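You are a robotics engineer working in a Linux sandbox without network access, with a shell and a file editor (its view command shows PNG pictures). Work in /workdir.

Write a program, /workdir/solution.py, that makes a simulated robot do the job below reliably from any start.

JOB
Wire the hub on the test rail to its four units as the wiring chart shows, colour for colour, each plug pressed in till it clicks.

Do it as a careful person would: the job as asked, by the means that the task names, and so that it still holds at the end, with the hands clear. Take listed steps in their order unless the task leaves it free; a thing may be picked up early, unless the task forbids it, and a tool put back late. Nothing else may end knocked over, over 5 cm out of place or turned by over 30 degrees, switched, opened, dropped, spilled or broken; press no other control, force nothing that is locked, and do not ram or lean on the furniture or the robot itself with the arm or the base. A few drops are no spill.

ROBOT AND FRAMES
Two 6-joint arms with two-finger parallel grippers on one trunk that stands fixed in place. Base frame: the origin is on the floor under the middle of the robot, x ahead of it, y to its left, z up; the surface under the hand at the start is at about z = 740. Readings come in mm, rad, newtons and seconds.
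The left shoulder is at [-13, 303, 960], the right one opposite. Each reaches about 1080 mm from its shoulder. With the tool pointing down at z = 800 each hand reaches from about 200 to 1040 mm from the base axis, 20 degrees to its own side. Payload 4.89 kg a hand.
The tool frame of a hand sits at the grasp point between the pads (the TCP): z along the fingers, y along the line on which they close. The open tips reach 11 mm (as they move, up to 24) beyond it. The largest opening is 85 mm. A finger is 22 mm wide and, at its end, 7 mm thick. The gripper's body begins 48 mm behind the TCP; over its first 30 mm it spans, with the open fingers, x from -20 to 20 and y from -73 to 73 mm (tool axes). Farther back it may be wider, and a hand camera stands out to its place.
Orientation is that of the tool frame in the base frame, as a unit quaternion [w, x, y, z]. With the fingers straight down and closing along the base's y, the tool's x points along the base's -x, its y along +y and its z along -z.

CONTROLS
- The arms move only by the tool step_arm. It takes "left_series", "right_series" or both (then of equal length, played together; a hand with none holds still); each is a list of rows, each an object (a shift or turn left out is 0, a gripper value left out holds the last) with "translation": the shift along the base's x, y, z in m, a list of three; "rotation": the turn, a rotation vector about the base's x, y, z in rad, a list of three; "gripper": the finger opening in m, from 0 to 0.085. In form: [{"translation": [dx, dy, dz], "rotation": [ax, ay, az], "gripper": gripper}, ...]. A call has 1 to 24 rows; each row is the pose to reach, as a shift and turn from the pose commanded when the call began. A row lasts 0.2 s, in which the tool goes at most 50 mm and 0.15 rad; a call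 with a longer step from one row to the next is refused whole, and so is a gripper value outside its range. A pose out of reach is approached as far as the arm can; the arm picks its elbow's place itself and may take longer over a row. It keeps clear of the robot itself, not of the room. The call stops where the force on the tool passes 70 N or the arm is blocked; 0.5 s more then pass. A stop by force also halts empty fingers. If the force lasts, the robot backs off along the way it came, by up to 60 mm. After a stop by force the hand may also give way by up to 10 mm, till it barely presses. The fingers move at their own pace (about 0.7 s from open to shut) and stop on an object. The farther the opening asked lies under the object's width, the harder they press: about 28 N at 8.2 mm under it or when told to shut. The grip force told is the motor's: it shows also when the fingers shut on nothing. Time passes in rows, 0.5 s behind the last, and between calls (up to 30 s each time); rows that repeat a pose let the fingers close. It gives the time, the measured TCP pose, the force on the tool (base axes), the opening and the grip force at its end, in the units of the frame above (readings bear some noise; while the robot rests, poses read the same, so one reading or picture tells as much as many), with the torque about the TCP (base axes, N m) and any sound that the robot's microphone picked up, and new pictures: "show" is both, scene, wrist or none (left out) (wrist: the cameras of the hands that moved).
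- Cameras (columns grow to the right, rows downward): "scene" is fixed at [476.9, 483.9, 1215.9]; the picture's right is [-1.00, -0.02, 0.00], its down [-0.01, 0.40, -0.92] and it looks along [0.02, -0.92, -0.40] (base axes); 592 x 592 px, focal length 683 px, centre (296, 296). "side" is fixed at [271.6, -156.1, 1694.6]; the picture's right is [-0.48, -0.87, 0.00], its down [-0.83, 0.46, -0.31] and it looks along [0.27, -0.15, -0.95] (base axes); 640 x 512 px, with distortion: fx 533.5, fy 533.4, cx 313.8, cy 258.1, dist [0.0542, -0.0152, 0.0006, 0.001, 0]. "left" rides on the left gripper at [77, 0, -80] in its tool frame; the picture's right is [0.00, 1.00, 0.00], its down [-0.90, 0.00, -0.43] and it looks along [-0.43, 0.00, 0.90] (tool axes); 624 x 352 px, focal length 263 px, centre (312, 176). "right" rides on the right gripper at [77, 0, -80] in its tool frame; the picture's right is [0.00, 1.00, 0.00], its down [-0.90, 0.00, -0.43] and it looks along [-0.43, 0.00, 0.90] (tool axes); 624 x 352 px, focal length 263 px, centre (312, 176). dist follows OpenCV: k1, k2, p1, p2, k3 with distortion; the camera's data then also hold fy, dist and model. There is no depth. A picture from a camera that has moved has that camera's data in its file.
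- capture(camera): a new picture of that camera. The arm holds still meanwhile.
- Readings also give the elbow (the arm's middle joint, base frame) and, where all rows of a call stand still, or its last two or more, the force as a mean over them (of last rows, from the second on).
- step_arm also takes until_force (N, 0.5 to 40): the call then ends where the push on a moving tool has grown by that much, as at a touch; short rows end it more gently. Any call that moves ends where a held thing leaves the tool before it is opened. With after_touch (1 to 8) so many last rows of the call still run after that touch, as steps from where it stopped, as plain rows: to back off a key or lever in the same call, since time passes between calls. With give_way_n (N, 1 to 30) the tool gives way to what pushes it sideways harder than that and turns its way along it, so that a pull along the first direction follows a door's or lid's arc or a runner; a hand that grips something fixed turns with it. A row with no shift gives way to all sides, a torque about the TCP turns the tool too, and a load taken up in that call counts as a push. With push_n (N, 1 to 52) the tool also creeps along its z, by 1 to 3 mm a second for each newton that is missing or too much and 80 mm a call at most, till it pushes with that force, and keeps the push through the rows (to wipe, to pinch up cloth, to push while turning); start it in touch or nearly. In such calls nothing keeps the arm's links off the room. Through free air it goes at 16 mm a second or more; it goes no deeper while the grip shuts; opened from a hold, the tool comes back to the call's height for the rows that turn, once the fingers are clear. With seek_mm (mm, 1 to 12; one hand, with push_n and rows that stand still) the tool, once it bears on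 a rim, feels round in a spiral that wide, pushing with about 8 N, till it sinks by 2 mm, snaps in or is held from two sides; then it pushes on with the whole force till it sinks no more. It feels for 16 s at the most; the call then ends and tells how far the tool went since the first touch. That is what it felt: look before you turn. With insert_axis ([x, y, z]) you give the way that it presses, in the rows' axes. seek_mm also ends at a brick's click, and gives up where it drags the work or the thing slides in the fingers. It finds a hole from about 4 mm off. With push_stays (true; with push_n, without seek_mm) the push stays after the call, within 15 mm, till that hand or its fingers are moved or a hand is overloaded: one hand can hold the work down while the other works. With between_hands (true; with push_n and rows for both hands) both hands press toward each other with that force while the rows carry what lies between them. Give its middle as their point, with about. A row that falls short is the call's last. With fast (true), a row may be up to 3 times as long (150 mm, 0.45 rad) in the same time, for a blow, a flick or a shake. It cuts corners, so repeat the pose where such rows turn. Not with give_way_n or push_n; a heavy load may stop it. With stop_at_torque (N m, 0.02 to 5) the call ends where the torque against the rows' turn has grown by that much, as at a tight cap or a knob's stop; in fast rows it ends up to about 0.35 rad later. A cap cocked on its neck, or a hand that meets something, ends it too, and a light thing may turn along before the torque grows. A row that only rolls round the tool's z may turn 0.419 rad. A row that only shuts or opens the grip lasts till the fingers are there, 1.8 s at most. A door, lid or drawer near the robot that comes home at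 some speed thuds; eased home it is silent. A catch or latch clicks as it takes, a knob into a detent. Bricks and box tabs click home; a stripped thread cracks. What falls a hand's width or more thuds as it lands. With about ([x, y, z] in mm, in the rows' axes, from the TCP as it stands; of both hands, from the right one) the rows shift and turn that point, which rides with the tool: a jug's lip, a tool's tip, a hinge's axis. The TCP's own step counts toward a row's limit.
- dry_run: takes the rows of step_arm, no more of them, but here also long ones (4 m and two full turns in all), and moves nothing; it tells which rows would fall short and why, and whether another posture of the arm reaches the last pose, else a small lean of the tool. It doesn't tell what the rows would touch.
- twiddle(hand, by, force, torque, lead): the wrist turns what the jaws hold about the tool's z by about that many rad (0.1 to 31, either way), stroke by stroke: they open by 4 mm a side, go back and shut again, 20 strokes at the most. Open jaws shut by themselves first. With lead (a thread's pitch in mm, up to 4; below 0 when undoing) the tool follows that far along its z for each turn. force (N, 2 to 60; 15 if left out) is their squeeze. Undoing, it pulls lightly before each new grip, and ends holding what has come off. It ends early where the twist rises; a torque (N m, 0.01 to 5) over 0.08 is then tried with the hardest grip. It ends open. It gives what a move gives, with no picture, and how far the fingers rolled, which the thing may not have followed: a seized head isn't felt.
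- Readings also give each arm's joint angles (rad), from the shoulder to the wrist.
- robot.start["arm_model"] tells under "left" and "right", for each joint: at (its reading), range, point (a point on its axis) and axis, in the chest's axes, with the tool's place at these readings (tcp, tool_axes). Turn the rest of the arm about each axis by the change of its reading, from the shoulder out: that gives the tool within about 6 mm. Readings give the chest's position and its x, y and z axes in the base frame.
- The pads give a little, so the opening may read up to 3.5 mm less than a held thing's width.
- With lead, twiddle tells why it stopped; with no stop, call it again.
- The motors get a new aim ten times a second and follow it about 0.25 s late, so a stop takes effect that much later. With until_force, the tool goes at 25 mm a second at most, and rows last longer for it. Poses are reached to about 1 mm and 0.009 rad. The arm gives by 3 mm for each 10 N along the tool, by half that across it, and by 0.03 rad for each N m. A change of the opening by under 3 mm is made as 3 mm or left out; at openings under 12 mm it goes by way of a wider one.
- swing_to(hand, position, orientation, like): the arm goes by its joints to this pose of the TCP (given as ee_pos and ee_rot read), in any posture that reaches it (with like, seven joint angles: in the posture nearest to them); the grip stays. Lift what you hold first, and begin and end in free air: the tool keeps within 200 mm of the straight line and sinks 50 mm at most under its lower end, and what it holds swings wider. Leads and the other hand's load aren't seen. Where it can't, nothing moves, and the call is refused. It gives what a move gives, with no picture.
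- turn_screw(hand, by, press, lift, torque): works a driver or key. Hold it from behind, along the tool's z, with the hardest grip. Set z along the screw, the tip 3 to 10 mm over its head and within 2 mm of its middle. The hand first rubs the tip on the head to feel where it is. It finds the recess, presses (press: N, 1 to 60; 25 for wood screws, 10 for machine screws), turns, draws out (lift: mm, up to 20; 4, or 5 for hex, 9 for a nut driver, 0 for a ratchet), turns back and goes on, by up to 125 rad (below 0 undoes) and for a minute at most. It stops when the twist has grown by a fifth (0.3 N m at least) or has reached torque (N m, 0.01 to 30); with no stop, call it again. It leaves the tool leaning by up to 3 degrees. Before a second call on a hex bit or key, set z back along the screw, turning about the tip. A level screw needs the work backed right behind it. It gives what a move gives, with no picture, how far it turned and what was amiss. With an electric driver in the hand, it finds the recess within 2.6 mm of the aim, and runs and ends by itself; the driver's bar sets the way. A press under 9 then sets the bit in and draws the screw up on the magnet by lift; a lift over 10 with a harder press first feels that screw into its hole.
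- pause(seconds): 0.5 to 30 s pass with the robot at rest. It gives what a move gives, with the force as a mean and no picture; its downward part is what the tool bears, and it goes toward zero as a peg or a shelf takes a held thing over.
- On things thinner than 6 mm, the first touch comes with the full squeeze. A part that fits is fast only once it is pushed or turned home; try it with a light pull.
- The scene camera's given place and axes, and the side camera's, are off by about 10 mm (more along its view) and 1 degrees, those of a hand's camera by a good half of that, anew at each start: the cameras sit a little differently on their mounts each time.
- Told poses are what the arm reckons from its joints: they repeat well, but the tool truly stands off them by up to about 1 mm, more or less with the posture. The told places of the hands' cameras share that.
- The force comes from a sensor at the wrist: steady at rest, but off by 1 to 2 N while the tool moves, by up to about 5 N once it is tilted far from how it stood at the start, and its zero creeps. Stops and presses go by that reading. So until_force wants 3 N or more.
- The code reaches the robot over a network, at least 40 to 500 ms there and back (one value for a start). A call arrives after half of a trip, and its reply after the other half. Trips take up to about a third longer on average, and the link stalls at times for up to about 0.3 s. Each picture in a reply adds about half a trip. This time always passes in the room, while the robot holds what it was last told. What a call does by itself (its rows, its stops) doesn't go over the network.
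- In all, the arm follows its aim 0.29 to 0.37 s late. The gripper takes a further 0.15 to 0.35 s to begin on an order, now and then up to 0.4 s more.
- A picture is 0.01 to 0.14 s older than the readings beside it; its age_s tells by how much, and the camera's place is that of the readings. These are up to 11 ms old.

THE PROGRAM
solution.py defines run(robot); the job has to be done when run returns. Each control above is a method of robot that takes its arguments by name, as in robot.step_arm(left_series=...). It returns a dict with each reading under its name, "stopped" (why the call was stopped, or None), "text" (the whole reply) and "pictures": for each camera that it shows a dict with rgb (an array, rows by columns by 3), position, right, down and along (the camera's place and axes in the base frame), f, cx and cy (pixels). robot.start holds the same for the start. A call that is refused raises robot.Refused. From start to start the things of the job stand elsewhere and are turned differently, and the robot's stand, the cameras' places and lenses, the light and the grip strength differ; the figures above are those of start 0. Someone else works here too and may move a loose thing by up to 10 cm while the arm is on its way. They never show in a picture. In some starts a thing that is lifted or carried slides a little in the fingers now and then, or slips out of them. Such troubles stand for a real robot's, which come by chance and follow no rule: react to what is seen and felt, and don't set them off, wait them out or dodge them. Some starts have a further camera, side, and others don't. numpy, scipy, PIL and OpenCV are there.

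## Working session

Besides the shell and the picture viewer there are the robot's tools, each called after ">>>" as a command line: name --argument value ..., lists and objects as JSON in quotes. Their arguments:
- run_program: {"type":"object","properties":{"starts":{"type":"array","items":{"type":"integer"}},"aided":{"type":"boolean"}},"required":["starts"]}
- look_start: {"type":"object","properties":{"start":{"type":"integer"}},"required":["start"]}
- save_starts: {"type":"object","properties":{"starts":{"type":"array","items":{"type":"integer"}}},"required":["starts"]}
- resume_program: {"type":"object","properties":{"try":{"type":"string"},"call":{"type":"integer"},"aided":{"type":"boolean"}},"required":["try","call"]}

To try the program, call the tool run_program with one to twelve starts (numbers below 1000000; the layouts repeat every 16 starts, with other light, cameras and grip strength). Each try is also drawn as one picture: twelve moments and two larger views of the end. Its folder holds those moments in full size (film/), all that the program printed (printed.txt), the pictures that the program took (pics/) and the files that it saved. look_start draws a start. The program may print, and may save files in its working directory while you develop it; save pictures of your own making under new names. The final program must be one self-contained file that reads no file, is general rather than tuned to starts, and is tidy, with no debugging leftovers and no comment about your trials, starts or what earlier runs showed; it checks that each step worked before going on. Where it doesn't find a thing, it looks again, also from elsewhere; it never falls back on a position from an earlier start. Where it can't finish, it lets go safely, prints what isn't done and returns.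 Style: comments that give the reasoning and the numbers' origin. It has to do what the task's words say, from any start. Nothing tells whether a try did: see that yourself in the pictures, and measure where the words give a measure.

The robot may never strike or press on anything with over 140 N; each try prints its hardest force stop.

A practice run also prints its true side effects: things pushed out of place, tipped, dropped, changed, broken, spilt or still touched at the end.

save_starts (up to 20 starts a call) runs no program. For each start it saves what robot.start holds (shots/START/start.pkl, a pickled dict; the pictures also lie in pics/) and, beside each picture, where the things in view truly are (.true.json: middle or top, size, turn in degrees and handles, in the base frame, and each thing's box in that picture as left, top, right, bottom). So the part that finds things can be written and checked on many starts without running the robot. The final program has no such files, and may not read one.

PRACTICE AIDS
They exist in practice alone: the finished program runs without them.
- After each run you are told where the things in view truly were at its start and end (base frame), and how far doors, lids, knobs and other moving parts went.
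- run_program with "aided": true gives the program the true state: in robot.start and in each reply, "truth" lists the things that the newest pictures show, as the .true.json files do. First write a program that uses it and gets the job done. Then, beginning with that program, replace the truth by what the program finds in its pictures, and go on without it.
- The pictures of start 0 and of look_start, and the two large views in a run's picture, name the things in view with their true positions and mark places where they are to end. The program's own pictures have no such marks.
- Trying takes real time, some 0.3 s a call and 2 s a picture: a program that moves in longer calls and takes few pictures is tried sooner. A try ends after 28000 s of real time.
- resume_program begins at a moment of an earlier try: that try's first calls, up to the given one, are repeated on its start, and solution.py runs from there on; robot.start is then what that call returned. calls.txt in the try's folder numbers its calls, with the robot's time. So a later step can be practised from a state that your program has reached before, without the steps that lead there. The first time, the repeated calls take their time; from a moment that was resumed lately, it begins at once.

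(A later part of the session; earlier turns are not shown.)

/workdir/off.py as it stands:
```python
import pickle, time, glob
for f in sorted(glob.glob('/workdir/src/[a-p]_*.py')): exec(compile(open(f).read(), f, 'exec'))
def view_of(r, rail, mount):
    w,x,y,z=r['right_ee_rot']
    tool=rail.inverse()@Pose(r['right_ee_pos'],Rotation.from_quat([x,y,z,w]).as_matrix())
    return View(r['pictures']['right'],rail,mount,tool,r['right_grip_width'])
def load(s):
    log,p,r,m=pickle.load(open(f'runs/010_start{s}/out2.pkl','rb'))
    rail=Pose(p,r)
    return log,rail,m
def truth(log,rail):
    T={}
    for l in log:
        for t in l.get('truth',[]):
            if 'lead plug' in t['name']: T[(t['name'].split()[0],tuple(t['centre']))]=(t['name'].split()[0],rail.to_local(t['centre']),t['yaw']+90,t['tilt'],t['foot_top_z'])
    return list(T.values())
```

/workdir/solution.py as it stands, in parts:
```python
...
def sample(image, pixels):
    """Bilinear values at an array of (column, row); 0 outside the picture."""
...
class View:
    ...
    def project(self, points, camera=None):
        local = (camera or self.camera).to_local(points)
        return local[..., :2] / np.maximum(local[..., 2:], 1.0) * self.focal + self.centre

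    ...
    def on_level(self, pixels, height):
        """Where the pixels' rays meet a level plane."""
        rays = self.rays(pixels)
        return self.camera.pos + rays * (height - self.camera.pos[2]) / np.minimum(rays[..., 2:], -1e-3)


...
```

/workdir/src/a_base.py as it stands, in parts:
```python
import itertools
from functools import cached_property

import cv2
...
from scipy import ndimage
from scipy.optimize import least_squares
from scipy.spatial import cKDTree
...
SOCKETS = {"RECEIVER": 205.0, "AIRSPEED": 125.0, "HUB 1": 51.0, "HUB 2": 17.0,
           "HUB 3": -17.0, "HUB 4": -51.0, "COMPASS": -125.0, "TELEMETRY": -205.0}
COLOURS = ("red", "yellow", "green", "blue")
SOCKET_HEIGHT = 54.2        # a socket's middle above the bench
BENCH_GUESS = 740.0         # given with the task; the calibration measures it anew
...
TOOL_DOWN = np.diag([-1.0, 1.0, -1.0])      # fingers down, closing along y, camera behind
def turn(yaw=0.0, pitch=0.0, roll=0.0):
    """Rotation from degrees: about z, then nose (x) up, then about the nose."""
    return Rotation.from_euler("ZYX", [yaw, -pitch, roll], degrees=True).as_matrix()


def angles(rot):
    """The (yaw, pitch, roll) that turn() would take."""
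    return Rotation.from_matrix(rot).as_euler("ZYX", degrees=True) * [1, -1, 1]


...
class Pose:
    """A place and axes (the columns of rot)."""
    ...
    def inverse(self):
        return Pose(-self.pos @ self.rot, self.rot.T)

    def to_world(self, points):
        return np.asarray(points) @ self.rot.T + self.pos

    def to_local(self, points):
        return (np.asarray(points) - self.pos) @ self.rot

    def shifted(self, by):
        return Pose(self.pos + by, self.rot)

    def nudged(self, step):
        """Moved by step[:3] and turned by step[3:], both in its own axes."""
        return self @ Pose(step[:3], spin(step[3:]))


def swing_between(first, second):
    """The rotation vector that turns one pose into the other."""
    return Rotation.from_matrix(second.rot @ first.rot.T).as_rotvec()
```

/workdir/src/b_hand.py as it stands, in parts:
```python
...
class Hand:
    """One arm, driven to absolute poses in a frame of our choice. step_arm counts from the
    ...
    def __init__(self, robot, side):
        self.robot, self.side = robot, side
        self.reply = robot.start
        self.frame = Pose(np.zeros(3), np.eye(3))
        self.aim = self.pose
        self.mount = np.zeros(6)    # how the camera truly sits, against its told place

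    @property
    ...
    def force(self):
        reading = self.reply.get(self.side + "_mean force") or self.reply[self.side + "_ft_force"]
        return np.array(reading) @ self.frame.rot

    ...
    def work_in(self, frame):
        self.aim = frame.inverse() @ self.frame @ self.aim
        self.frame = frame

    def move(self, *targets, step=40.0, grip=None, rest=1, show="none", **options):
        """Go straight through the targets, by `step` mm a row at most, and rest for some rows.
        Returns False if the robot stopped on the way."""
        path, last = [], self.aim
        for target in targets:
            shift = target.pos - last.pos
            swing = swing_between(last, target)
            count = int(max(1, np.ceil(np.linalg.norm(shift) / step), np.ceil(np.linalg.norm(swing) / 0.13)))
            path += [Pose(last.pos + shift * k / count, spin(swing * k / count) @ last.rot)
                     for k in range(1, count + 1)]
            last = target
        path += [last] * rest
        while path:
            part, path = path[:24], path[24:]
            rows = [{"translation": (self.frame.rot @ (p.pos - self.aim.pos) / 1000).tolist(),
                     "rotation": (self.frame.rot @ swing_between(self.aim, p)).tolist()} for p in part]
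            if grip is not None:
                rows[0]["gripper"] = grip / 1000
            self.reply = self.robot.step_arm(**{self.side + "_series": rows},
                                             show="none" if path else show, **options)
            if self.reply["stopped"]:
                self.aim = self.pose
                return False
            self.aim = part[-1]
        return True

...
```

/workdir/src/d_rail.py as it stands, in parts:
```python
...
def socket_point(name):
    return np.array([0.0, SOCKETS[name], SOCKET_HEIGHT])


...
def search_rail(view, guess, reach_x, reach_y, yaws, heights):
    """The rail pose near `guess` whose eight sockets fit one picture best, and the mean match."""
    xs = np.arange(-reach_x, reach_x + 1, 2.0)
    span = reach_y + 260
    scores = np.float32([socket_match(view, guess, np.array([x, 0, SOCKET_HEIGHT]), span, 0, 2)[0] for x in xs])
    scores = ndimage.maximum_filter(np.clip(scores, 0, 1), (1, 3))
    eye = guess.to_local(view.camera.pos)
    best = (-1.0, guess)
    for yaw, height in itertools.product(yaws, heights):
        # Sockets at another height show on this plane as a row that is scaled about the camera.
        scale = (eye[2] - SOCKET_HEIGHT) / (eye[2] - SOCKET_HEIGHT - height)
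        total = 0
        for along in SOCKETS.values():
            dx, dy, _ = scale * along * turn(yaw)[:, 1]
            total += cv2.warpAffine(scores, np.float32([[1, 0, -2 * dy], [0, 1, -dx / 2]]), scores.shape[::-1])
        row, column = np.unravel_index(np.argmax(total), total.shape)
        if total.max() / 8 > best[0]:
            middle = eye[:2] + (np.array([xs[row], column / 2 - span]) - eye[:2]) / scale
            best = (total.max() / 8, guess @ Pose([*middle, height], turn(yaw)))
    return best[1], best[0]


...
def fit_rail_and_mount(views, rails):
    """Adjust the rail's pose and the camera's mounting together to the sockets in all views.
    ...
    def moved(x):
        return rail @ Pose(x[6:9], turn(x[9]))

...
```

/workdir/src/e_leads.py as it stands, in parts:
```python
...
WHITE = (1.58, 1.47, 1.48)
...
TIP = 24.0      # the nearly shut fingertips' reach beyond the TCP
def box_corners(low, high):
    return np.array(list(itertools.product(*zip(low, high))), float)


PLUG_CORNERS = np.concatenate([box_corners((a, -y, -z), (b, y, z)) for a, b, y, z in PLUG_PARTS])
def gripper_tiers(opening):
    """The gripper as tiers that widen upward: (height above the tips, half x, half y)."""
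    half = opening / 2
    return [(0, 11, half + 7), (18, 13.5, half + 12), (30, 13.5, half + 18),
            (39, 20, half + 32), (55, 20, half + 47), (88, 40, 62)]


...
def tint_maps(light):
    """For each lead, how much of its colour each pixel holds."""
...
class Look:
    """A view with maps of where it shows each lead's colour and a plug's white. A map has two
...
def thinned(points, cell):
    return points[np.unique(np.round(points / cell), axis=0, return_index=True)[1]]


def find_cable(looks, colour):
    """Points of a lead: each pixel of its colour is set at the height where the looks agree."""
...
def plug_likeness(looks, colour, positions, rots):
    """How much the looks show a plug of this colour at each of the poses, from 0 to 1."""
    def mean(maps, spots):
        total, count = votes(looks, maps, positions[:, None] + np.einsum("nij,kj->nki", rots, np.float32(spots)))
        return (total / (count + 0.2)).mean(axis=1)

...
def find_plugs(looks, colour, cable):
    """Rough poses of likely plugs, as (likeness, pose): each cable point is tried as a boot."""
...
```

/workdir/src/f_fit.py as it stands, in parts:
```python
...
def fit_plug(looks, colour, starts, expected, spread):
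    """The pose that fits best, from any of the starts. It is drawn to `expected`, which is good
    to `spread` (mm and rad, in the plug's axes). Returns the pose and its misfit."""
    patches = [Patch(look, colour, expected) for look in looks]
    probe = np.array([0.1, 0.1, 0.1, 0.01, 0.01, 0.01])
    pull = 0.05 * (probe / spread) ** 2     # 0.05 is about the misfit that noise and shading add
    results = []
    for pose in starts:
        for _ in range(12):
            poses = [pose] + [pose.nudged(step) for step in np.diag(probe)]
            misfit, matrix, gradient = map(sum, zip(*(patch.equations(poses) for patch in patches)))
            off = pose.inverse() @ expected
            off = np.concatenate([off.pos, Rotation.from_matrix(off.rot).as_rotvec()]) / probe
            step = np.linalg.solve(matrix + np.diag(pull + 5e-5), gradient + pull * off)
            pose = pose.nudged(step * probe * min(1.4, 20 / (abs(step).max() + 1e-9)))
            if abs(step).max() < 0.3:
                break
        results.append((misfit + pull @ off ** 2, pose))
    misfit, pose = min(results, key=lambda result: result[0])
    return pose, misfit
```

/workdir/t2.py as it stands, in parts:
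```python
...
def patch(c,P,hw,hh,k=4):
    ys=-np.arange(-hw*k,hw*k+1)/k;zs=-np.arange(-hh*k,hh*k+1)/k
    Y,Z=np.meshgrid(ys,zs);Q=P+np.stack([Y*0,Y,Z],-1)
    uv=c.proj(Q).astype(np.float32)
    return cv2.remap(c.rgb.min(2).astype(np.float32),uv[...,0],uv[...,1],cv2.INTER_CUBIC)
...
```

View /workdir/v/a.png

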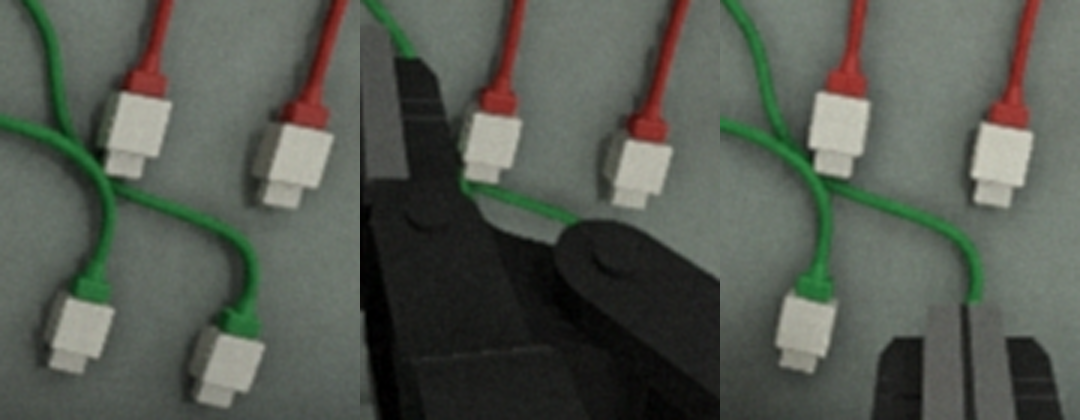

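```bash
cd /workdir && python - <<'E'
s=open('src/a_base.py').read()
s=s.replace("from scipy.optimize import least_squares","from scipy.optimize import isotonic_regression, least_squares")
s=s.replace("from functools import cached_property\n","from collections import Counter, namedtuple\nfrom functools import cached_property\n")
s=s.replace('''
UP = np''','''
# A wall runs along the bench's right edge, 330 mm from the hub's middle. The right forearm ends
# 175 mm to the right of the wrist's middle, which lies 242 mm behind the TCP (the arm's model).
WALL = -330.0
WRIST_LIMIT = WALL + 175.0
WRIST = np.array([0.0, 0.0, -242.0])

UP = np''')
open('src/a_base.py','w').write(s)

s=open('src/b_hand.py').read()
s=s.replace('''        self.aim = self.pose
        self.mount''','''        self.aim = self.pose
        self.wrist_limit = -np.inf  # every row keeps the wrist's y above this
        self.mount''')
s=s.replace('''        path += [last] * rest
''','''        path += [last] * rest
        path = [p.shifted([0, max(0, self.wrist_limit - p.to_world(WRIST)[1]), 0]) for p in path]
''')
open('src/b_hand.py','w').write(s)

s=open('src/f_fit.py').read()
s=s.replace("Returns the pose and its misfit.","Returns the pose and its misfit per pixel.")
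s=s.replace("    return pose, misfit\n","    return pose, misfit / sum(len(patch.pixels) for patch in patches)\n")
open('src/f_fit.py','w').write(s)

s=open('src/d_rail.py').read()
s=s.replace("xs = np.arange(-reach_x, reach_x + 1, 2.0)","xs = np.arange(-reach_x, reach_x + 1, 1.5)")
s=s.replace("[0, 1, -dx / 2]","[0, 1, -dx / 1.5]")
open('src/d_rail.py','w').write(s)
E
cat > src/g_chart.py <<'E'


# ---------------------------------------------------------------------------------------------
# The chart
# ---------------------------------------------------------------------------------------------

def read_chart(view):
    """The two sockets of each colour, or None if this view doesn't show them plainly.

    The chart draws the units in their order on the rail, with a line going down from each
    socket. So a level cut just under the sockets meets eight lines, whose colours tell it all."""
    rays = view.rays(view.pixels)
    behind_rail = view.camera.pos + rays * (60 - view.camera.pos[0]) / np.maximum(rays[..., :1], 1e-3)
    on_chart = behind_rail[..., 2] > 75     # over the units, so no real lead is read
    if on_chart.sum() < 2000:
        return None
    bright = view.rgb[on_chart & (view.darkest > np.percentile(view.darkest[on_chart], 80))]
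    tints = tint_maps(view.rgb * np.float32(WHITE / np.median(bright, axis=0)))
    tally = Counter()
    for row in range(len(on_chart)):
        lines = []
        for colour, tint in tints.items():
            runs = ndimage.find_objects(ndimage.label((tint[row] > 0.45) & on_chart[row])[0])
            lines += [(view.on_level([run.start, row], -1e3)[1], colour) for run, in runs if 2 <= run.stop - run.start <= 14]
        order = tuple(colour for _, colour in sorted(lines, reverse=True))
        if sorted(order) == sorted(COLOURS * 2):
            tally[order] += 1
    if not tally or max(tally.values()) < max(3, 0.7 * sum(tally.values())):
        return None
    order = tally.most_common(1)[0][0]
    return {colour: [name for name, drawn in zip(SOCKETS, order) if drawn == colour] for colour in COLOURS}
E
cat > src/h_scene.py <<'E'


# ---------------------------------------------------------------------------------------------
# What lies on the bench
# ---------------------------------------------------------------------------------------------

PLUG_SKIN = np.array([(x, y, z) for x in (-7, -2.5, 2.5, 7) for y in (-6, -2, 2, 6) for z in (-3, 3)]
                     + [(x, y, 0) for x in (-11, 13) for y in (-3, 3)], float)


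def seated_pose(socket):
    """A plug that is home: its body touches the socket's face."""
    return Pose(socket_point(socket) - [8, 0, 0], np.eye(3))


def right_way_up(plug):
    """A plug looks the same after half a turn about its nose; take the axes with z upward."""
    return plug if plug.rot[2, 2] >= 0 else plug.nudged([0, 0, 0, np.pi, 0, 0])


def nearest_looks(looks, plug, count):
    """The nearest looks in which the fingers hide little of this plug."""
    corners = plug.to_world(PLUG_CORNERS)
    clear = [look for look in looks if sample(look.clear, look.project(corners)).mean() > 0.8]
    return sorted(clear, key=lambda look: np.linalg.norm(look.eye - plug.pos))[:count]


def likeness_at(looks, colour, plug):
    return float(plug_likeness(looks, colour, plug.pos[None], right_way_up(plug).rot[None])[0])


Sighting = namedtuple("Sighting", "colour pose likeness misfit")


class Scene:
    """The cables and the loose plugs, as a round of looks shows them."""

    def __init__(self, looks, seated):
        self.looks = looks
        self.cables = {colour: find_cable(looks, colour) for colour in COLOURS}
        self.seated = {socket: colour for socket, colour in seated.items()
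                       if likeness_at(looks, colour, seated_pose(socket)) > 0.25}
        sightings = [sighting for colour in COLOURS for sighting in self.sight_plugs(colour)]
        # A cable that passes a foreign plug's nose looks like a boot on it. Of two claims to one
        # white body, that one stands whose drawing fits better.
        sightings = [s for s in sightings if not any(
            np.linalg.norm(other.pose.pos - s.pose.pos) < 9.5 and other.misfit < s.misfit for other in sightings)]
        sightings.sort(key=lambda s: -s.likeness)
        self.loose = {colour: [s.pose for s in sightings if s.colour == colour][:self.ends_left(colour)]
                      for colour in COLOURS}

    def ends_left(self, colour):
        return 2 - list(self.seated.values()).count(colour)

    def sight_plugs(self, colour):
        if not self.ends_left(colour):
            return
        for likeness, rough in find_plugs(self.looks, colour, self.cables[colour]):
            looks = nearest_looks(self.looks, rough, 4)
            if likeness < 0.4 or not looks or any(
                    np.linalg.norm(rough.pos - seated_pose(socket).pos) < 14 for socket in self.seated):
                continue
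            starts = [rough @ Pose(np.zeros(3), turn(roll=roll)) for roll in (0, 60, -60)]
            pose, misfit = fit_plug(looks, colour, starts, rough, np.array([5, 5, 5, 3, 0.5, 0.5]))
            likeness = likeness_at(self.looks, colour, pose)
            if likeness > 0.45:
                yield Sighting(colour, right_way_up(pose), likeness, misfit)

    def points(self, colour):
        """Points on one lead, with its plugs."""
        plugs = self.loose[colour] + [seated_pose(s) for s, c in self.seated.items() if c == colour]
        return np.concatenate([thinned(self.cables[colour], 4.0)] + [plug.to_world(PLUG_SKIN) for plug in plugs])

    def others(self, colour):
        return np.concatenate([self.points(other) for other in COLOURS if other != colour])
E
cat > src/i_plan.py <<'E'


# ---------------------------------------------------------------------------------------------
# Choosing where to take hold
# ---------------------------------------------------------------------------------------------

PLUG_OPENING = 23.0         # 4 mm of play on each side of the body
CABLE_OPENING = 16.0
YAW_RANGE = (-130.0, 150.0)     # what the last joint allows anywhere over the work area

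Grip = namedtuple("Grip", "cost tool opening on_bench")


def hand_outline(opening):
    """Points on the gripper, the wrist, the gripper's cable box and the camera (tool frame)."""
    tiers = gripper_tiers(opening)
    points = []
    for height in [*range(0, 100, 6), 39, 55, 88, 130, 180, 240, 300]:
        _, x, y = max(tier for tier in tiers if tier[0] <= height)
        points += [(i * x, j * y, TIP - height) for i in (-1, 0, 1) for j in (-1, 0, 1) if i or j]
    return np.concatenate([points, box_corners((-66, -20, -135), (-40, 20, -85)),
                           box_corners((50, -24, -112), (104, 24, -66))])


def room(points):
    """The least distance of the points from what stands fixed on the bench."""
    x, y, z = points.T
    beside = abs(y) - 250
    return min(np.max([-x, z - 73, 39 - z, beside], axis=0).min(),          # the units
               np.max([8 - x, z - 40, beside], axis=0).min(),               # the rail under them
               np.max([28 - x, z - 130, beside], axis=0).min(),             # their aerials
               np.max([0.81 * (60 + 0.72 * z - x), z - 270], axis=0).min(),     # the leaning chart
               np.max([315 - y, z - 80], axis=0).min(),                     # other work, to the left
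               (y - WALL).min())


def reachable(tool, outline, margin):
    yaw = angles(tool.rot @ TOOL_DOWN)[0]
    return (tool.to_world(WRIST)[1] >= WRIST_LIMIT and YAW_RANGE[0] < yaw < YAW_RANGE[1]
            and room(tool.to_world(outline)) >= margin)


def backed(tool, distance):
    return tool.shifted(-distance * tool.rot[:, 2])


def raised(tool, height):
    """The tool, drawn back along its fingers till their tips are at least this high."""
    return backed(tool, max(0, height - tool.to_world([0, 0, TIP])[2]) / -tool.rot[2, 2])


def crowding(tool, opening, points):
    """How much of these points is in the gripper's way as it comes down along its fingers.
    What only the upper parts meet is brushed aside and counts less."""
    x, y, z = tool.to_local(points).T
    depth = np.max([np.min([half_x - abs(x), half_y - abs(y), TIP - z - height], axis=0)
                    for height, half_x, half_y in gripper_tiers(opening)], axis=0)
    return float(np.sum(np.clip((depth + 3.5) / 3, 0, 1) * np.where(TIP - z < 18, 1, 0.15)))


def tool_for_plug(socket, held):
    """The tool's pose with the held plug home in the socket, or None if there is none. Near the
    wall the tool may lean 4 degrees more than it should: the slot has that much play."""
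    for roll in (0, -2, -4):
        tool = seated_pose(socket) @ Pose(np.zeros(3), turn(roll=roll)) @ held.inverse()
        if tool.to_world(WRIST)[1] >= WRIST_LIMIT + 1:
            return tool if reachable(tool, hand_outline(15), -0.5) else None
    return None


def grip_on_plug(scene, colour, plug, socket):
    """The best grip across a plug's body that also gets it into the socket (if one is given).

    The pads end 3.5 mm short of the body's front, to stay off the socket's face. Tilted by up
    to 13 degrees about the nose, they hold the body by two opposite edges, without turning it;
    so the wrist can keep off the wall while the plug is level."""
    own = scene.points(colour)
    x, y, z = plug.to_local(own).T
    between_jaws = ((x > -17) & (x < 16) & (np.hypot(y, z) < 9.5)) | ((x > -45) & (x <= -17) & (abs(y) < 7.5))
    points = np.concatenate([own[~between_jaws], scene.others(colour)])
    outline = hand_outline(PLUG_OPENING)
    grips = []
    for lean, tilt in itertools.product((3, 12, 22), (0, -6, 6, -12, 12)):
        down = turn(roll=tilt) @ -UP
        rot = turn(roll=tilt) @ turn(pitch=lean) @ TOOL_DOWN
        tips = np.array([4.5 - 11 * np.cos(np.radians(lean)), 0, 0])
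        tool = plug @ Pose(tips - TIP * rot[:, 2], rot)
        # From the plug's axis the tips go down to the bench, or 3 mm past the body.
        sinks = -(plug.rot @ down)[2]
        if sinks < 0.6:
            continue
        to_bench = (tool.to_world(outline)[:, 2].min() - 0.3) / sinks
        tool = tool.shifted(plug.rot @ down * min(to_bench, 8))
        overlap = min(to_bench, 8) + 5 - 7.4 * abs(np.sin(np.radians(tilt))) + 5 * np.sin(np.radians(lean))
        if overlap < 3.3 or not (reachable(tool, outline, 3) and reachable(raised(tool, 90), outline, 10)):
            continue
        if socket:
            home = seated_pose(socket) @ plug.inverse() @ tool
            if home.to_world(WRIST)[1] < WRIST_LIMIT + 1:
                continue
        cost = crowding(tool, PLUG_OPENING, points) + 0.05 * lean + 0.06 * abs(tilt) + 0.25 * max(0, 7 - overlap)
        grips.append(Grip(cost, tool, PLUG_OPENING, to_bench < 8))
    return min(grips, key=lambda grip: grip.cost, default=None)


def grip_on_cable(scene, colour, unwanted, motion):
    """The best grip on a cable for dragging it by `motion`. `unwanted` rates a point for it.
    The tool may lean along the cable, which reaches what lies by the wall."""
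    cable, own, others = scene.cables[colour], scene.points(colour), scene.others(colour)
    outline = hand_outline(CABLE_OPENING)
    best = None
    for point in sorted(thinned(cable, 6.0), key=unwanted):
        if best and best.cost < unwanted(point):
            break
        near = cable[np.linalg.norm(cable - point, axis=1) < 9]
        if len(near) < 5 or any(np.linalg.norm(plug.pos - point) < 34 for plug in scene.loose[colour]):
            continue
        middle = near.mean(axis=0)
        along = np.linalg.svd(near[:, :2] - middle[:2])[2][0]
        yaw = np.degrees(np.arctan2(along[1], along[0]))
        x, y, z = Pose(middle, turn(yaw)).to_local(own).T
        points = np.concatenate([own[(abs(y) > 6) | (abs(z) > 25)], others])
        for flip, lean in itertools.product((0, 180), (0, -15, 15, -30, 30, -45)):
            rot = turn(yaw + flip, lean) @ TOOL_DOWN
            # The pads' lowest corners go 10 mm under the cable, or down to the bench.
            corner = rot @ [11 * np.sign(lean), 0, TIP]
            tool = Pose([*middle[:2], max(middle[2] - 10, 0.3)] - corner, rot)
            cost = unwanted(point) + 0.03 * abs(lean) + 0.002 * abs(angles(rot @ TOOL_DOWN)[0])
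            if best and best.cost < cost:
                continue
            end = motion @ tool
            turned = angles(end.rot @ TOOL_DOWN)[0] - angles(rot @ TOOL_DOWN)[0]
            if (abs(turned) < 150 and tool.to_world(outline)[:, 2].min() > 0 and reachable(tool, outline, 6)
                    and reachable(raised(tool, 90), outline, 10) and reachable(end, outline, 6)):
                cost += crowding(tool, CABLE_OPENING, points) + 0.3 * crowding(end, CABLE_OPENING, others)
                if not best or cost < best.cost:
                    best = Grip(cost, tool, CABLE_OPENING, middle[2] < 10)
    return best


def flat_motion(start, heading, end, new_heading):
    """The motion over the bench that takes a point and a heading (degrees) to new ones."""
    return Pose([*end[:2], 0], turn(new_heading)) @ Pose([*start[:2], 0], turn(heading)).inverse()


def lanes(scene):
    """For each lead a place along the rail, near its own and 95 mm from the next."""
    middles = {colour: cable[:, 1].mean() for colour, cable in scene.cables.items() if len(cable)}
    order = sorted(middles, key=middles.get)
    steps = 95.0 * np.arange(len(order))
    even = isotonic_regression([middles[colour] for colour in order] - steps).x
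    return dict(zip(order, np.clip(even, -105, 250 - steps[-1]) + steps))
E
cat > src/j_job.py <<'E'


# ---------------------------------------------------------------------------------------------
# The job
# ---------------------------------------------------------------------------------------------

def camera_at(x, y, z, yaw, pitch):
    """The tool's pose that puts its camera here (it rides at 77, 0, -80)."""
    rot = turn(yaw, pitch) @ TOOL_DOWN
    return Pose(np.array([x, y, z]) - rot @ [77, 0, -80], rot)


# Camera places, as for camera_at. The first ones face the sockets from different sides and
# slopes, which tells the camera's mounting from the rail's place.
RAIL_VIEWS = [(-150, 150, 165, -42, 35), (-150, 90, 200, 20, 20), (-190, 0, 130, 0, 48),
              (-150, -90, 200, -20, 20), (-150, -105, 165, 40, 30), (-105, 0, 210, 0, 8)]
CHART_VIEWS = [(-130, 0, 240, 0, 58), (-130, 90, 270, 0, 60), (-130, -90, 270, 0, 60), (-200, 0, 320, 0, 60)]
# These show each part of the work area at least three times.
BENCH_VIEWS = [(-45, -140, 290, 0, -20), (-60, 10, 290, 0, -20), (-45, 160, 290, 0, -20),
               (-210, 190, 290, 0, -20), (-270, 70, 290, 0, -20), (-190, -50, 290, 0, -20),
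               (-260, -140, 290, 0, -20)]

CARRY_HEIGHT = 76.0     # a wired lead arches up to 60 mm over the bench
ARCH_REACH = 140.0      # and out to 130 mm from the sockets
PARKING = -335.0        # where a waiting lead's bend is put; the bench ends at -390
SNAG = 10.0             # N; a lead weighs next to nothing, so this much means it is caught


class GiveUp(Exception):
    pass


class Wiring:
    def __init__(self, robot):
        self.hand = Hand(robot, "right")
        self.chart = {}
        self.seated = {}            # socket: colour
        self.tries = Counter()
        self.lanes = None
        self.face = 0.0             # the x at which a held plug's nose is found to meet a socket

    # ---- Getting ready ----

    def find_rail(self):
        """Find the rail and calibrate the camera on it. The hand goes low only after this."""
        hand = self.hand
        for x, y, z in [(490, -270, 160), (520, -200, 200), (440, -300, 220), (560, -100, 200)]:
            first = hand.look(camera_at(x, y, BENCH_GUESS + z, 0, 52), grip=0)
            rail, match = search_rail(first, Pose([x + 250, y, BENCH_GUESS], np.eye(3)), 130, 130,
                                      np.arange(-12, 13, 1.0), np.arange(-15, 16, 3.0))
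            if match < 0.5:
                continue
            hand.wrist_limit = rail.pos[1] + WRIST_LIMIT
            views, rails = [first], [rail]
            for place in RAIL_VIEWS:
                views.append(hand.look(rail @ camera_at(*place)))
                rails.append(search_rail(views[-1], rail, 30, 30, np.arange(-3, 3.1, 0.5), np.arange(-12, 13, 2.0))[0])
            rail, mount, sightings, miss = fit_rail_and_mount(views, rails)
            if sightings >= 25 and miss < 0.5 and abs(mount[:3]).max() < 25 and abs(rail.pos[2] - BENCH_GUESS) < 15:
                hand.mount, hand.wrist_limit = mount, WRIST_LIMIT
                hand.work_in(rail)
                return
        raise GiveUp("the test rail was not found")

    def find_chart(self):
        for place in CHART_VIEWS:
            self.chart = read_chart(self.hand.look(camera_at(*place))) or {}
            if self.chart:
                return
        raise GiveUp("the wiring chart could not be read")

    def survey(self):
        """Look the bench over, with the fingers shut so that they hide little."""
        hand = self.hand
        hand.move(raised(hand.aim, 100), rest=0)
        places = [camera_at(*place) for place in BENCH_VIEWS]
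        nearest = np.argmin([np.linalg.norm(place.pos - hand.aim.pos) for place in places])
        scene = Scene([Look(hand.look(place, grip=0)) for place in places[nearest:] + places[:nearest]], self.seated)
        self.seated = dict(scene.seated)
        return scene

    # ---- Taking hold and letting go ----

    def go_over(self, grip, distance):
        """Open the fingers and bring them to this distance from the grip."""
        self.hand.move(raised(backed(grip.tool, distance), 100), grip=grip.opening, rest=0)
        return self.hand.move(backed(grip.tool, distance), step=25, until_force=SNAG)

    def close_on(self, grip):
        """Go down into the grip, feeling for the bench, and shut. False if something was in the way."""
        hand = self.hand
        if not hand.move(backed(grip.tool, 4), step=5, until_force=5):
            return False
        if not hand.move(backed(grip.tool, -2.5 if grip.on_bench else 0), step=0.8, until_force=4):
            if (grip.tool.pos - hand.aim.pos) @ grip.tool.rot[:, 2] > 3:
                return False
            hand.move(hand.aim.shifted(0.4 * UP))
        hand.move(grip=0, rest=7)
        return True

    def let_go(self, opening):
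        self.hand.move(grip=opening, rest=5)
        self.hand.move(raised(backed(self.hand.aim, 30), 100), step=15, rest=0)

    # ---- Dragging a lead by its cable ----

    def drag(self, grip, motion):
        hand = self.hand
        if self.go_over(grip, 12) and self.close_on(grip) and 1 < hand.width < 7:
            start = hand.aim.shifted(6 * UP)    # clear of cables that lie in the way
            if hand.move(start, motion @ start, step=10, until_force=SNAG):
                down = motion @ start.shifted(-4.5 * UP)
                hand.move(down, step=2, until_force=5)
        self.let_go(CABLE_OPENING)

    def plan_parking(self, scene, colour):
        """A grip and a motion that draw a lead back by its bend into its lane."""
        cable, plugs = scene.cables[colour], scene.loose[colour]
        ends = np.array([plug.pos for plug in plugs]) if plugs else cable[[cable[:, 0].argmax()]]
        bend = cable[cKDTree(ends).query(cable)[0].argmax()]
        forward = ends.mean(axis=0) - bend
        heading = np.degrees(np.arctan2(forward[1], forward[0]))
        motion = flat_motion(bend, heading, [PARKING, self.lanes.get(colour, 0)], heading - np.clip(heading, -60, 60))
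        return grip_on_cable(scene, colour, lambda point: 0.06 * np.linalg.norm(point - bend), motion), motion

    def park_a_lead(self, scene):
        """Wired leads arch over the bench before the rail, and would trap what lies there. So the
        waiting leads are drawn back first. Returns whether there was one to draw back."""
        plans = []
        for colour in COLOURS:
            plugs = scene.loose[colour]
            clear = len(plugs) == 2 and all(p.pos[0] < -ARCH_REACH and p.pos[1] > WRIST_LIMIT for p in plugs)
            if scene.ends_left(colour) == 2 and not clear and len(scene.cables[colour]) > 30 and self.tries["park", colour] < 3:
                grip, motion = self.plan_parking(scene, colour)
                if grip:
                    # From the left first: the lanes lie further left than the leads do.
                    plans.append((grip.cost - 0.003 * self.lanes.get(colour, 0) + self.tries["park", colour], colour, grip, motion))
        if plans:
            _, colour, grip, motion = min(plans, key=lambda plan: plan[0])
            self.tries["park", colour] += 1
            self.drag(grip, motion)
        return bool(plans)

    def free_plug(self, scene, colour, plug):
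        """Drag a plug that can't be taken where it lies, by its cable, to an open place."""
        own = scene.points(colour)
        others = cKDTree(np.concatenate([scene.others(colour), own[np.linalg.norm(own - plug.pos, axis=1) > 60]])[:, :2])
        partners = [p.pos for p in scene.loose[colour] if p is not plug]
        anchors = [socket_point(s) for s, c in scene.seated.items() if c == colour]
        heading = angles(plug.rot)[0]
        places = []
        for place in itertools.product(np.arange(-290, -ARCH_REACH - 10, 15.0), np.arange(-130, 270, 15.0)):
            way = np.linalg.norm(place - plug.pos[:2])
            gap = min([others.query(place)[0]] + [np.linalg.norm(p[:2] - place) for p in partners])
            stretch = sum(max(0, np.linalg.norm(a[:2] - place) - 200) for a in anchors)
            if way > 25:
                places.append((0.01 * way + 0.1 * max(0, 40 - gap) + 0.05 * stretch, place))
        for _, place in sorted(places)[:12:3]:
            motion = flat_motion(plug.pos, heading, place, heading - np.clip(heading, -45, 45))
            grip = grip_on_cable(scene, colour, lambda point: 0.04 * np.linalg.norm(point - plug.to_world([-40, 0, 0])), motion)
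            if grip:
                self.drag(grip, motion)
                return True
        return False

    # ---- Wiring ----

    def pick_plug(self, scene, colour, plug, socket, grip):
        """Take a plug, after a last look: it may have been moved. Returns its pose in the hand."""
        hand = self.hand
        if not self.go_over(grip, 22):
            return None
        look = Look(hand.look())
        now = fit_plug([look], colour, [plug], plug, np.array([3, 3, 0.4, 0.06, 0.04, 0.15]))[0]
        if np.linalg.norm(now.pos - plug.pos) > 4 or boot_seen(look, colour, now) < 0.4:
            return None
        grip = grip._replace(tool=flat_motion(plug.pos, angles(plug.rot)[0], now.pos, angles(now.rot)[0]) @ grip.tool)
        hand.move(backed(grip.tool, 14), rest=0)
        if not self.close_on(grip) or not 13 < hand.width < 18:
            return None
        held = hand.pose.inverse() @ now
        held.pos[1] = 0     # the jaws centre it
        return held

    def see_held(self, look, colour, held):
        """The plug's pose in the hand as this look shows it; None if it isn't plainly there."""
        for _ in range(3):
            expected = look.view.tool @ held
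            starts = [expected] + [expected.nudged([x, 0, 0, 0, pitch, 0]) for x in (-3, 3) for pitch in (-0.3, 0.3)]
            plug = fit_plug([look], colour, starts, expected, np.array([3, 1, 1, 0.1, 0.3, 0.1]))[0]
            held = look.view.tool.inverse() @ plug
            if np.linalg.norm(plug.pos - expected.pos) < 1.5:
                return held if boot_seen(look, colour, plug) > 0.4 else None
        return None

    def carry(self, socket, held, first_end):
        """Bring the held plug over the wired leads and down before its socket."""
        hand = self.hand
        front = tool_for_plug(socket, held)
        if front is None:
            return False
        front = front.shifted([-19, 0, 0])
        over = front.shifted((CARRY_HEIGHT - SOCKET_HEIGHT) * UP)
        start = hand.aim.shifted(max(0, CARRY_HEIGHT - (hand.aim @ held).pos[2]) * UP)
        if first_end:
            # Sideways first, so that the other end is dragged along outside the arches.
            way = Pose([min(start.pos[0], -70), *over.pos[1:]], over.rot)
        else:
            # The lead is too short for a detour. The hand has turned before it nears the units.
            way = Pose(over.pos + (start.pos - over.pos) * 0.25, over.rot)
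            way.pos[0] = min(way.pos[0], -60)
        return hand.move(start, way, over, front, step=10, until_force=SNAG)

    def line_up(self, colour, socket, held):
        """Set the nose 12 mm before the socket, by looks that show both. Returns the plug's pose
        in the hand and the tool's pose at which it would be home, or None twice."""
        hand = self.hand
        for _ in range(3):
            look = Look(hand.look())
            held = self.see_held(look, colour, held)
            home = held and tool_for_plug(socket, held)
            if not home:
                return None, None
            mouth = spot_socket(look.view, Pose(np.zeros(3), np.eye(3)), socket, 2.5)
            if mouth is None:
                mouth = socket_point(socket)
            # A picture gives only the line of sight to the socket; touch tells how far along it.
            mouth = mouth + (mouth - look.eye) * self.face / (mouth - look.eye)[0]
            home = home.shifted(mouth - socket_point(socket))
            front = home.shifted([-19, 0, 0])
            near = np.linalg.norm(front.pos - hand.aim.pos) < 2.5 and np.linalg.norm(swing_between(hand.aim, front)) < 0.06
            if not hand.move(front, step=3, until_force=SNAG):
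                return None, None
            if near:
                break
        return held, home

    def press_home(self, home):
        """Press on in steps of about 5 N (the arm gives) till the latch clicks."""
        hand = self.hand
        start = hand.force[0]
        for beyond in np.arange(0, 13, 1.5):
            hand.move(home.shifted([beyond, 0, 0]), step=0.75, rest=3)
            clicked = hand.clicked
            if clicked or start - hand.force[0] > 33:
                break
        hand.move(home.shifted([hand.pose.pos[0] - home.pos[0], 0, 0]), step=1.5, rest=2)
        return clicked

    def insert(self, colour, socket, held):
        """Feel the nose into the slot by light, straight touches, then press it home. Sliding it
        over the rim would tip the plug in the fingers. Returns the hold that is left, if any."""
        hand = self.hand
        for side, up in [(0, 0), (0, 0), (0, -1), (0, 1), (1, 0), (-1, 0), (0, -2), (0, 2)]:
            held, home = self.line_up(colour, socket, held)
            if not home:
                return False
            home = home.shifted([0, side, up])
            hand.move(home.shifted([-10.5, 0, 0]), step=4, until_force=4, rest=0)
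            hand.move(home.shifted([-3, 0, 0]), step=0.7, until_force=4)
            depth = hand.pose.pos[0] - home.pos[0] + 7     # of the nose, which is 7 mm long
            if depth > 2.5:
                if self.press_home(home):
                    return True
            else:
                self.face = np.clip(self.face + depth, -3, 3)
            if not hand.move(home.shifted([-19, 0, 0]), step=2, until_force=SNAG):
                return False
        return False

    def put_down(self, held):
        """Lay the held plug on the bench outside the arches, for a fresh grip."""
        hand = self.hand
        over = raised(hand.aim, CARRY_HEIGHT)
        spot = Pose([-ARCH_REACH - 30, np.clip(over.pos[1], -120, 250), CARRY_HEIGHT + TIP], turn(pitch=3) @ TOOL_DOWN)
        if hand.move(over, spot, step=10, until_force=SNAG):
            low = spot.shifted(-(CARRY_HEIGHT - 14) * UP)
            if hand.move(low, step=10, until_force=5):
                hand.move(low.shifted(-13 * UP), step=1.5, until_force=4)

    def wire(self, scene, colour, plug, socket, grip):
        held = self.pick_plug(scene, colour, plug, socket, grip)
        if held:
            if self.carry(socket, held, scene.ends_left(colour) == 2) and self.insert(colour, socket, held):
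                self.seated[socket] = colour
            elif self.hand.width > 8:
                self.put_down(held)
        self.let_go(PLUG_OPENING)

    def options(self, scene, colour):
        """Each way to go on with a lead, as (cost, plug, socket, grip or None)."""
        sockets = [socket for socket in self.chart[colour] if socket not in scene.seated]
        for plug, socket in itertools.product(scene.loose[colour], sockets):
            grip = grip_on_plug(scene, colour, plug, socket)
            way = socket_point(socket)[1] - plug.pos[1]
            cost = (grip.cost if grip else 20) + 0.005 * abs(way)
            # The plug on the side of its socket goes first, or its cable would cover the other.
            cost += sum(1.5 for other in scene.loose[colour] if (other.pos[1] - plug.pos[1]) * way > 0)
            # The tilted grip for a socket by the wall needs a plug that still lies flat.
            cost += 3 * any(SOCKETS[other] < WRIST_LIMIT for other in sockets if other != socket)
            yield cost, plug, socket, grip

    def wire_an_end(self, scene):
        """Finish a lead that is begun, else begin the easiest. Returns whether anything was done."""
        plans = []
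        for colour in COLOURS:
            # The lead that has to go furthest comes last, when the bench is clear for it.
            rank = -30 * (scene.ends_left(colour) == 1) + 8 * self.tries["wire", colour]
            rank += 6 * any(SOCKETS[socket] < WRIST_LIMIT for socket in self.chart[colour])
            plans += [(rank + cost, colour, *rest) for cost, *rest in self.options(scene, colour)]
        for _, colour, plug, socket, grip in sorted(plans, key=lambda plan: plan[0]):
            if grip and grip.cost < 3.5 + 2 * self.tries["free", colour]:
                self.tries["wire", colour] += 1
                self.wire(scene, colour, plug, socket, grip)
                if socket in self.seated:
                    self.tries["wire", colour] = self.tries["free", colour] = 0
                return True
            if self.tries["free", colour] < 5 and self.free_plug(scene, colour, plug):
                self.tries["free", colour] += 1
                return True
        return False

    def work(self):
        self.find_rail()
        self.find_chart()
        for _ in range(40):
            scene = self.survey()
            if len(self.seated) == len(SOCKETS):
                return
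            self.lanes = self.lanes or lanes(scene)
            if not (self.park_a_lead(scene) or self.wire_an_end(scene)):
                self.tries["idle"] += 1
                if self.tries["idle"] > 2:
                    break
        raise GiveUp("no way was found to go on")


def run(robot):
    # The right arm does the job; the left one may start in its way, and goes to its own side.
    left = Hand(robot, "left")
    left.move(Pose([420, 330, 1120], TOOL_DOWN))
    job = Wiring(robot)
    try:
        job.work()
    except GiveUp as reason:
        print("Not done:", reason, "- still empty:", ", ".join(s for s in SOCKETS if s not in job.seated))
E
cat >> src/e_leads.py <<'E'


def boot_seen(look, colour, plug):
    """How much of the lead's colour one look shows where this plug's boot should be."""
    spots = plug.to_world([(-12, -3, 1), (-12, 3, 1), (-12, 0, 1), (-17, 0, 0)])
    return float(sample(tint_maps(look.light)[colour], look.project(spots)).mean())
E
cat > dev.py <<'E'


# ======================= DEV ONLY =======================
import pickle as _pk, time as _tm, traceback as _tb
_LOG = open('log.txt', 'w')
_REC = []
def _fmt(x):
    if isinstance(x, Pose): return '<%s|%s>' % (','.join('%.1f' % v for v in x.pos), ','.join('%.0f' % v for v in angles(x.rot if x.rot[2, 2] > -0.3 else x.rot @ TOOL_DOWN)))
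    if isinstance(x, Grip): return 'G(%.1f %s)' % (x.cost, _fmt(x.tool))
    if isinstance(x, (tuple, list)): return '[' + ' '.join(_fmt(v) for v in x) + ']'
    if isinstance(x, np.ndarray): return str(np.round(x, 1).tolist())
    if isinstance(x, (float, np.floating)): return '%.2f' % x
    if isinstance(x, (Scene, Look, View)): return ''
    return str(x)
def _log(*a):
    _LOG.write(' '.join(_fmt(v) for v in a) + '\n'); _LOG.flush()
_N = [0]
_move = Hand.move
def _dmove(self, *t, **k):
    if not hasattr(self.robot, '_wrapped'):
        f = self.robot.step_arm
        def g(**kw):
            _N[0] += 1
            r = f(**kw)
            bad = [k for k in r if 'leant' in k]
            if bad: _log('  !!', _N[0], bad); print('LEANT', bad)
            return r
        self.robot.step_arm = g; self.robot._wrapped = 1
    ok = _move(self, *t, **k)
    r = self.reply
    if not ok or r.get('heard') or k.get('rest') == 3 or k.get('rest') == 7:
        _log('    call', _N[0], 't', r['time_s'], self.pose, 'w', self.width, 'F', self.force, (r['stopped'] or '')[:70].replace('stopped in row', '').replace('(right hand)', ''), r.get('heard') or '')
    return ok
Hand.move = _dmove
def _wrap(name):
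    f = getattr(Wiring, name)
    def g(self, *a):
        _log(' >' + name, _N[0], *a)
        out = f(self, *a)
        if out is not None: _log(' <' + name, out)
        return out
    setattr(Wiring, name, g)
for _n in ('drag', 'free_plug', 'wire', 'pick_plug', 'put_down', 'topple'):
    if hasattr(Wiring, _n): _wrap(_n)
def _wrapout(name):
    f = getattr(Wiring, name)
    def g(self, *a):
        out = f(self, *a)
        _log('  =' + name, _N[0], out, 'face %.1f' % self.face)
        return out
    setattr(Wiring, name, g)
for _n in ('line_up', 'press_home', 'carry', 'find_chart'): _wrapout(_n)
def _wrapfn(name, show):
    f = globals()[name]
    def g(*a):
        out = f(*a)
        _log('   ', name, show(out))
        return out
    globals()[name] = g
_wrapfn('search_rail', lambda o: o); _wrapfn('fit_rail_and_mount', lambda o: (o[0], o[1][:3], o[1][3:] * 1000, o[2], o[3])); _wrapfn('read_chart', lambda o: o)
_spot = spot_socket
def spot_socket(view, rail, name, reach):
    out = _spot(view, rail, name, reach)
    if reach == 2.5: _log('    spot', None if out is None else out - socket_point(name))
    return out
_look = Hand.look
def _dlook(self, *t, **k):
    v = _look(self, *t, **k)
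    p = dict(self.reply['pictures']['right']); p['rgb'] = cv2.imencode('.png', np.asarray(p['rgb']))[1]
    v.number = len(_REC)
    _REC.append((_N[0], p, (self.frame.pos, self.frame.rot), self.mount, (self.pose.pos, self.pose.rot), self.width, self.reply.get('truth')))
    return v
Hand.look = _dlook
_survey = Wiring.survey
def _dsurvey(self):
    t = _tm.process_time()
    before = dict(self.seated)
    s = _survey(self)
    _log('SURVEY call', _N[0], 'looks', s.looks[0].view.number, 't', self.hand.reply['time_s'], 'cpu %.0f' % (_tm.process_time() - t), 'seated', len(s.seated),
         'LOST' if len(before) > len(s.seated) else '', ' '.join('%.2f' % likeness_at(s.looks, c, seated_pose(k)) for k, c in before.items()))
    _log('  ', *[(c[0], s.loose[c]) for c in COLOURS if s.ends_left(c)])
    return s
Wiring.survey = _dsurvey
_run = run
def run(robot):
    t = _tm.time()
    try:
        _run(robot)
    except Exception:
        _log(_tb.format_exc()); print(_tb.format_exc()[-600:])
    _log('END real', _tm.time() - t)
    _pk.dump(_REC, open('rec.pkl', 'wb'))
E
cat > build.sh <<'E'
#!/bin/bash
cd /workdir; cat src/[a-p]_*.py > final.py; if [ "$1" = final ]; then cp final.py solution.py; else cat final.py dev.py $1 > solution.py; fi; python -m pyflakes final.py 2>/dev/null; python -c "import ast;ast.parse(open('solution.py').read())"
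E
chmod +x build.sh; ./build.sh
cat > t10.py <<'E'
exec(open('off.py').read())
for s in (11,19,25,28):
    log,rail,m=load(s)
    t=time.time()
    sc=Scene([Look(view_of(r,rail,m)) for r in log[7:13]],{})
    print(s,time.time()-t,{c:[p.pos.round().tolist() for p in v] for c,v in sc.loose.items()})
    W=Wiring.__new__(Wiring); W.lanes=lanes(sc); W.tries=Counter(); print(W.lanes)
    for c in COLOURS:
        t=time.time(); g,mo=W.plan_parking(sc,c)
        print(c,g and (round(g.cost,1),g.tool.pos.round(),angles(g.tool.rot@TOOL_DOWN).round(),(mo@g.tool).pos.round()),round(time.time()-t,1),[ (lambda g:g and (round(g.cost,1),angles(g.tool.rot@TOOL_DOWN).round().tolist()))(grip_on_plug(sc,c,p,'TELEMETRY' if c=='blue' else 'HUB 1')) for p in sc.loose[c]])
E
python t10.py
```

```text
11 8.513070344924927 {'red': [[-13.0, 10.0, 4.0], [-16.0, 58.0, 4.0]], 'yellow': [[-164.0, 66.0, 5.0], [-168.0, 114.0, 5.0]], 'green': [[-108.0, -139.0, 5.0], [-111.0, -187.0, 5.0]], 'blue': [[-48.0, -71.0, 5.0], [-52.0, -23.0, 4.0]]}
{'green': np.float64(-105.0), 'blue': np.float64(-10.0), 'red': np.float64(85.0), 'yellow': np.float64(180.0)}
red (np.float64(0.2), array([-172.,   19.,   24.]), array([-87.,  -0.,   0.]), array([-334.,   83.,   24.])) 0.0 [(np.float64(1.1), [4.0, 21.0, 0.0]), (0.6, [4.0, 11.0, 0.0])]
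yellow (np.float64(0.0), array([-293.,   52.,   24.]), array([-11.,  -0.,   0.]), array([-332.,  179.,   24.])) 0.0 [(1.1, [5.0, 21.0, -0.0]), (0.2, [5.0, 2.0, 0.0])]
green (np.float64(0.0), array([-203., -127.,   24.]), array([-10.,  -0.,   0.]), array([-331., -104.,   24.])) 0.0 [(0.2, [-3.0, 3.0, -1.0]), (np.float64(1.7), [-3.0, 4.0, -12.0])]
blue (np.float64(0.2), array([-208.,  -61.,   24.]), array([89., -0.,  0.]), array([-334.,  -10.,   24.])) 0.0 [(np.float64(1.6), [6.0, 3.0, -10.0]), (np.float64(1.7), [6.0, 3.0, -11.0])]
19 8.436404466629028 {'red': [[-54.0, -63.0, 6.0], [-34.0, -19.0, 6.0]], 'yellow': [[-168.0, 116.0, 5.0], [-153.0, 162.0, 5.0]], 'green': [[-71.0, -147.0, 6.0], [-76.0, -195.0, 6.0]], 'blue': [[-23.0, 107.0, 5.0], [-36.0, 153.0, 6.0]]}
{'green': np.float64(-105.0), 'red': np.float64(-10.0), 'blue': np.float64(85.0), 'yellow': np.float64(180.0)}
red (np.float64(0.3), array([-185.,   27.,   24.]), array([58., -0.,  0.]), array([-334.,   -7.,   24.])) 0.0 [(0.2, [-24.0, 3.0, -0.0]), (0.6, [-25.0, 12.0, 0.0])]
yellow (np.float64(0.0), array([-271.,  144.,   24.]), array([-22.,  -0.,   0.]), array([-331.,  179.,   24.])) 0.0 [(0.2, [-18.0, 2.0, 0.0]), (0.2, [-18.0, 3.0, 0.0])]
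green (np.float64(0.1), array([-210., -131.,   24.]), array([32., -0.,  0.]), array([-332., -102.,   24.])) 0.0 [(0.2, [-6.0, 3.0, -1.0]), (np.float64(1.5), [-5.0, 2.0, -13.0])]
blue (np.float64(0.2), array([-174.,   64.,   24.]), array([-65.,  -0.,   0.]), array([-334.,   82.,   24.])) 0.0 [(np.float64(2.2), [18.0, 11.0, -12.0]), (np.float64(1.5), [16.0, 3.0, -12.0])]
25 7.426539182662964 {'red': [[-64.0, -86.0, 5.0], [-39.0, -45.0, 6.0]], 'yellow': [[-158.0, 115.0, 5.0], [-171.0, 161.0, 5.0]], 'green': [[-63.0, -209.0, 5.0], [-38.0, -251.0, 4.0]], 'blue': [[-44.0, 82.0, 5.0], [-16.0, 43.0, 5.0]]}
{'green': np.float64(-105.0), 'red': np.float64(-10.0), 'blue': np.float64(85.0), 'yellow': np.float64(180.0)}
red (np.float64(0.1), array([-185.,   15.,   24.]), array([47., -0.,  0.]), array([-334.,  -10.,   24.])) 0.0 [(0.2, [-25.0, 3.0, 1.0]), (0.5, [-28.0, 1.0, 6.0])]
yellow (np.float64(0.0), array([-297.,   78.,   24.]), array([-14.,  -0.,   0.]), array([-332.,  178.,   24.])) 0.0 [(0.2, [16.0, 3.0, -0.0]), (0.2, [16.0, 3.0, -0.0])]
green (np.float64(1.5), array([-182., -272.,   25.]), array([ 76., -45.,   0.]), array([-327.,  -95.,   25.])) 0.0 [None, None]
blue (np.float64(1.4), array([-160.,  -21.,   24.]), array([87., -0.,  0.]), array([-328.,   98.,   24.])) 0.1 [(np.float64(1.6), [37.0, 3.0, -12.0]), None]
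28 7.400416612625122 {'red': [[-94.0, -73.0, 5.0], [-85.0, -26.0, 5.0]], 'yellow': [[-163.0, 156.0, 5.0], [-165.0, 189.0, 5.0]], 'green': [[-34.0, -85.0, 5.0], [-22.0, -38.0, 5.0]], 'blue': [[-115.0, 67.0, 5.0], [-107.0, 20.0, 5.0]]}
{'green': np.float64(-105.0), 'red': np.float64(-10.0), 'blue': np.float64(85.0), 'yellow': np.float64(180.0)}
red (np.float64(0.2), array([-244.,  -21.,   24.]), array([78., -0.,  0.]), array([-334.,  -11.,   24.])) 0.0 [(np.float64(2.0), [-8.0, 22.0, -7.0]), (0.2, [-10.0, 2.0, -1.0])]
yellow (np.float64(0.0), array([-292.,   95.,   24.]), array([-17.,  -0.,   0.]), array([-332.,  178.,   24.])) 0.0 [(0.2, [30.0, 3.0, 1.0]), (0.2, [24.0, 3.0, 0.0])]
green (np.float64(0.1), array([-144., -142.,   24.]), array([-54.,  -0.,   0.]), array([-333., -106.,   24.])) 0.0 [(0.2, [-13.0, 3.0, 1.0]), (0.6, [-13.0, 12.0, -0.0])]
blue (np.float64(0.2), array([-268.,   35.,   24.]), array([-78.,  -0.,   0.]), array([-333.,   86.,   24.])) 0.0 [(np.float64(1.6), [1.0, 2.0, -12.0]), (np.float64(1.6), [1.0, 2.0, -12.0])]
```

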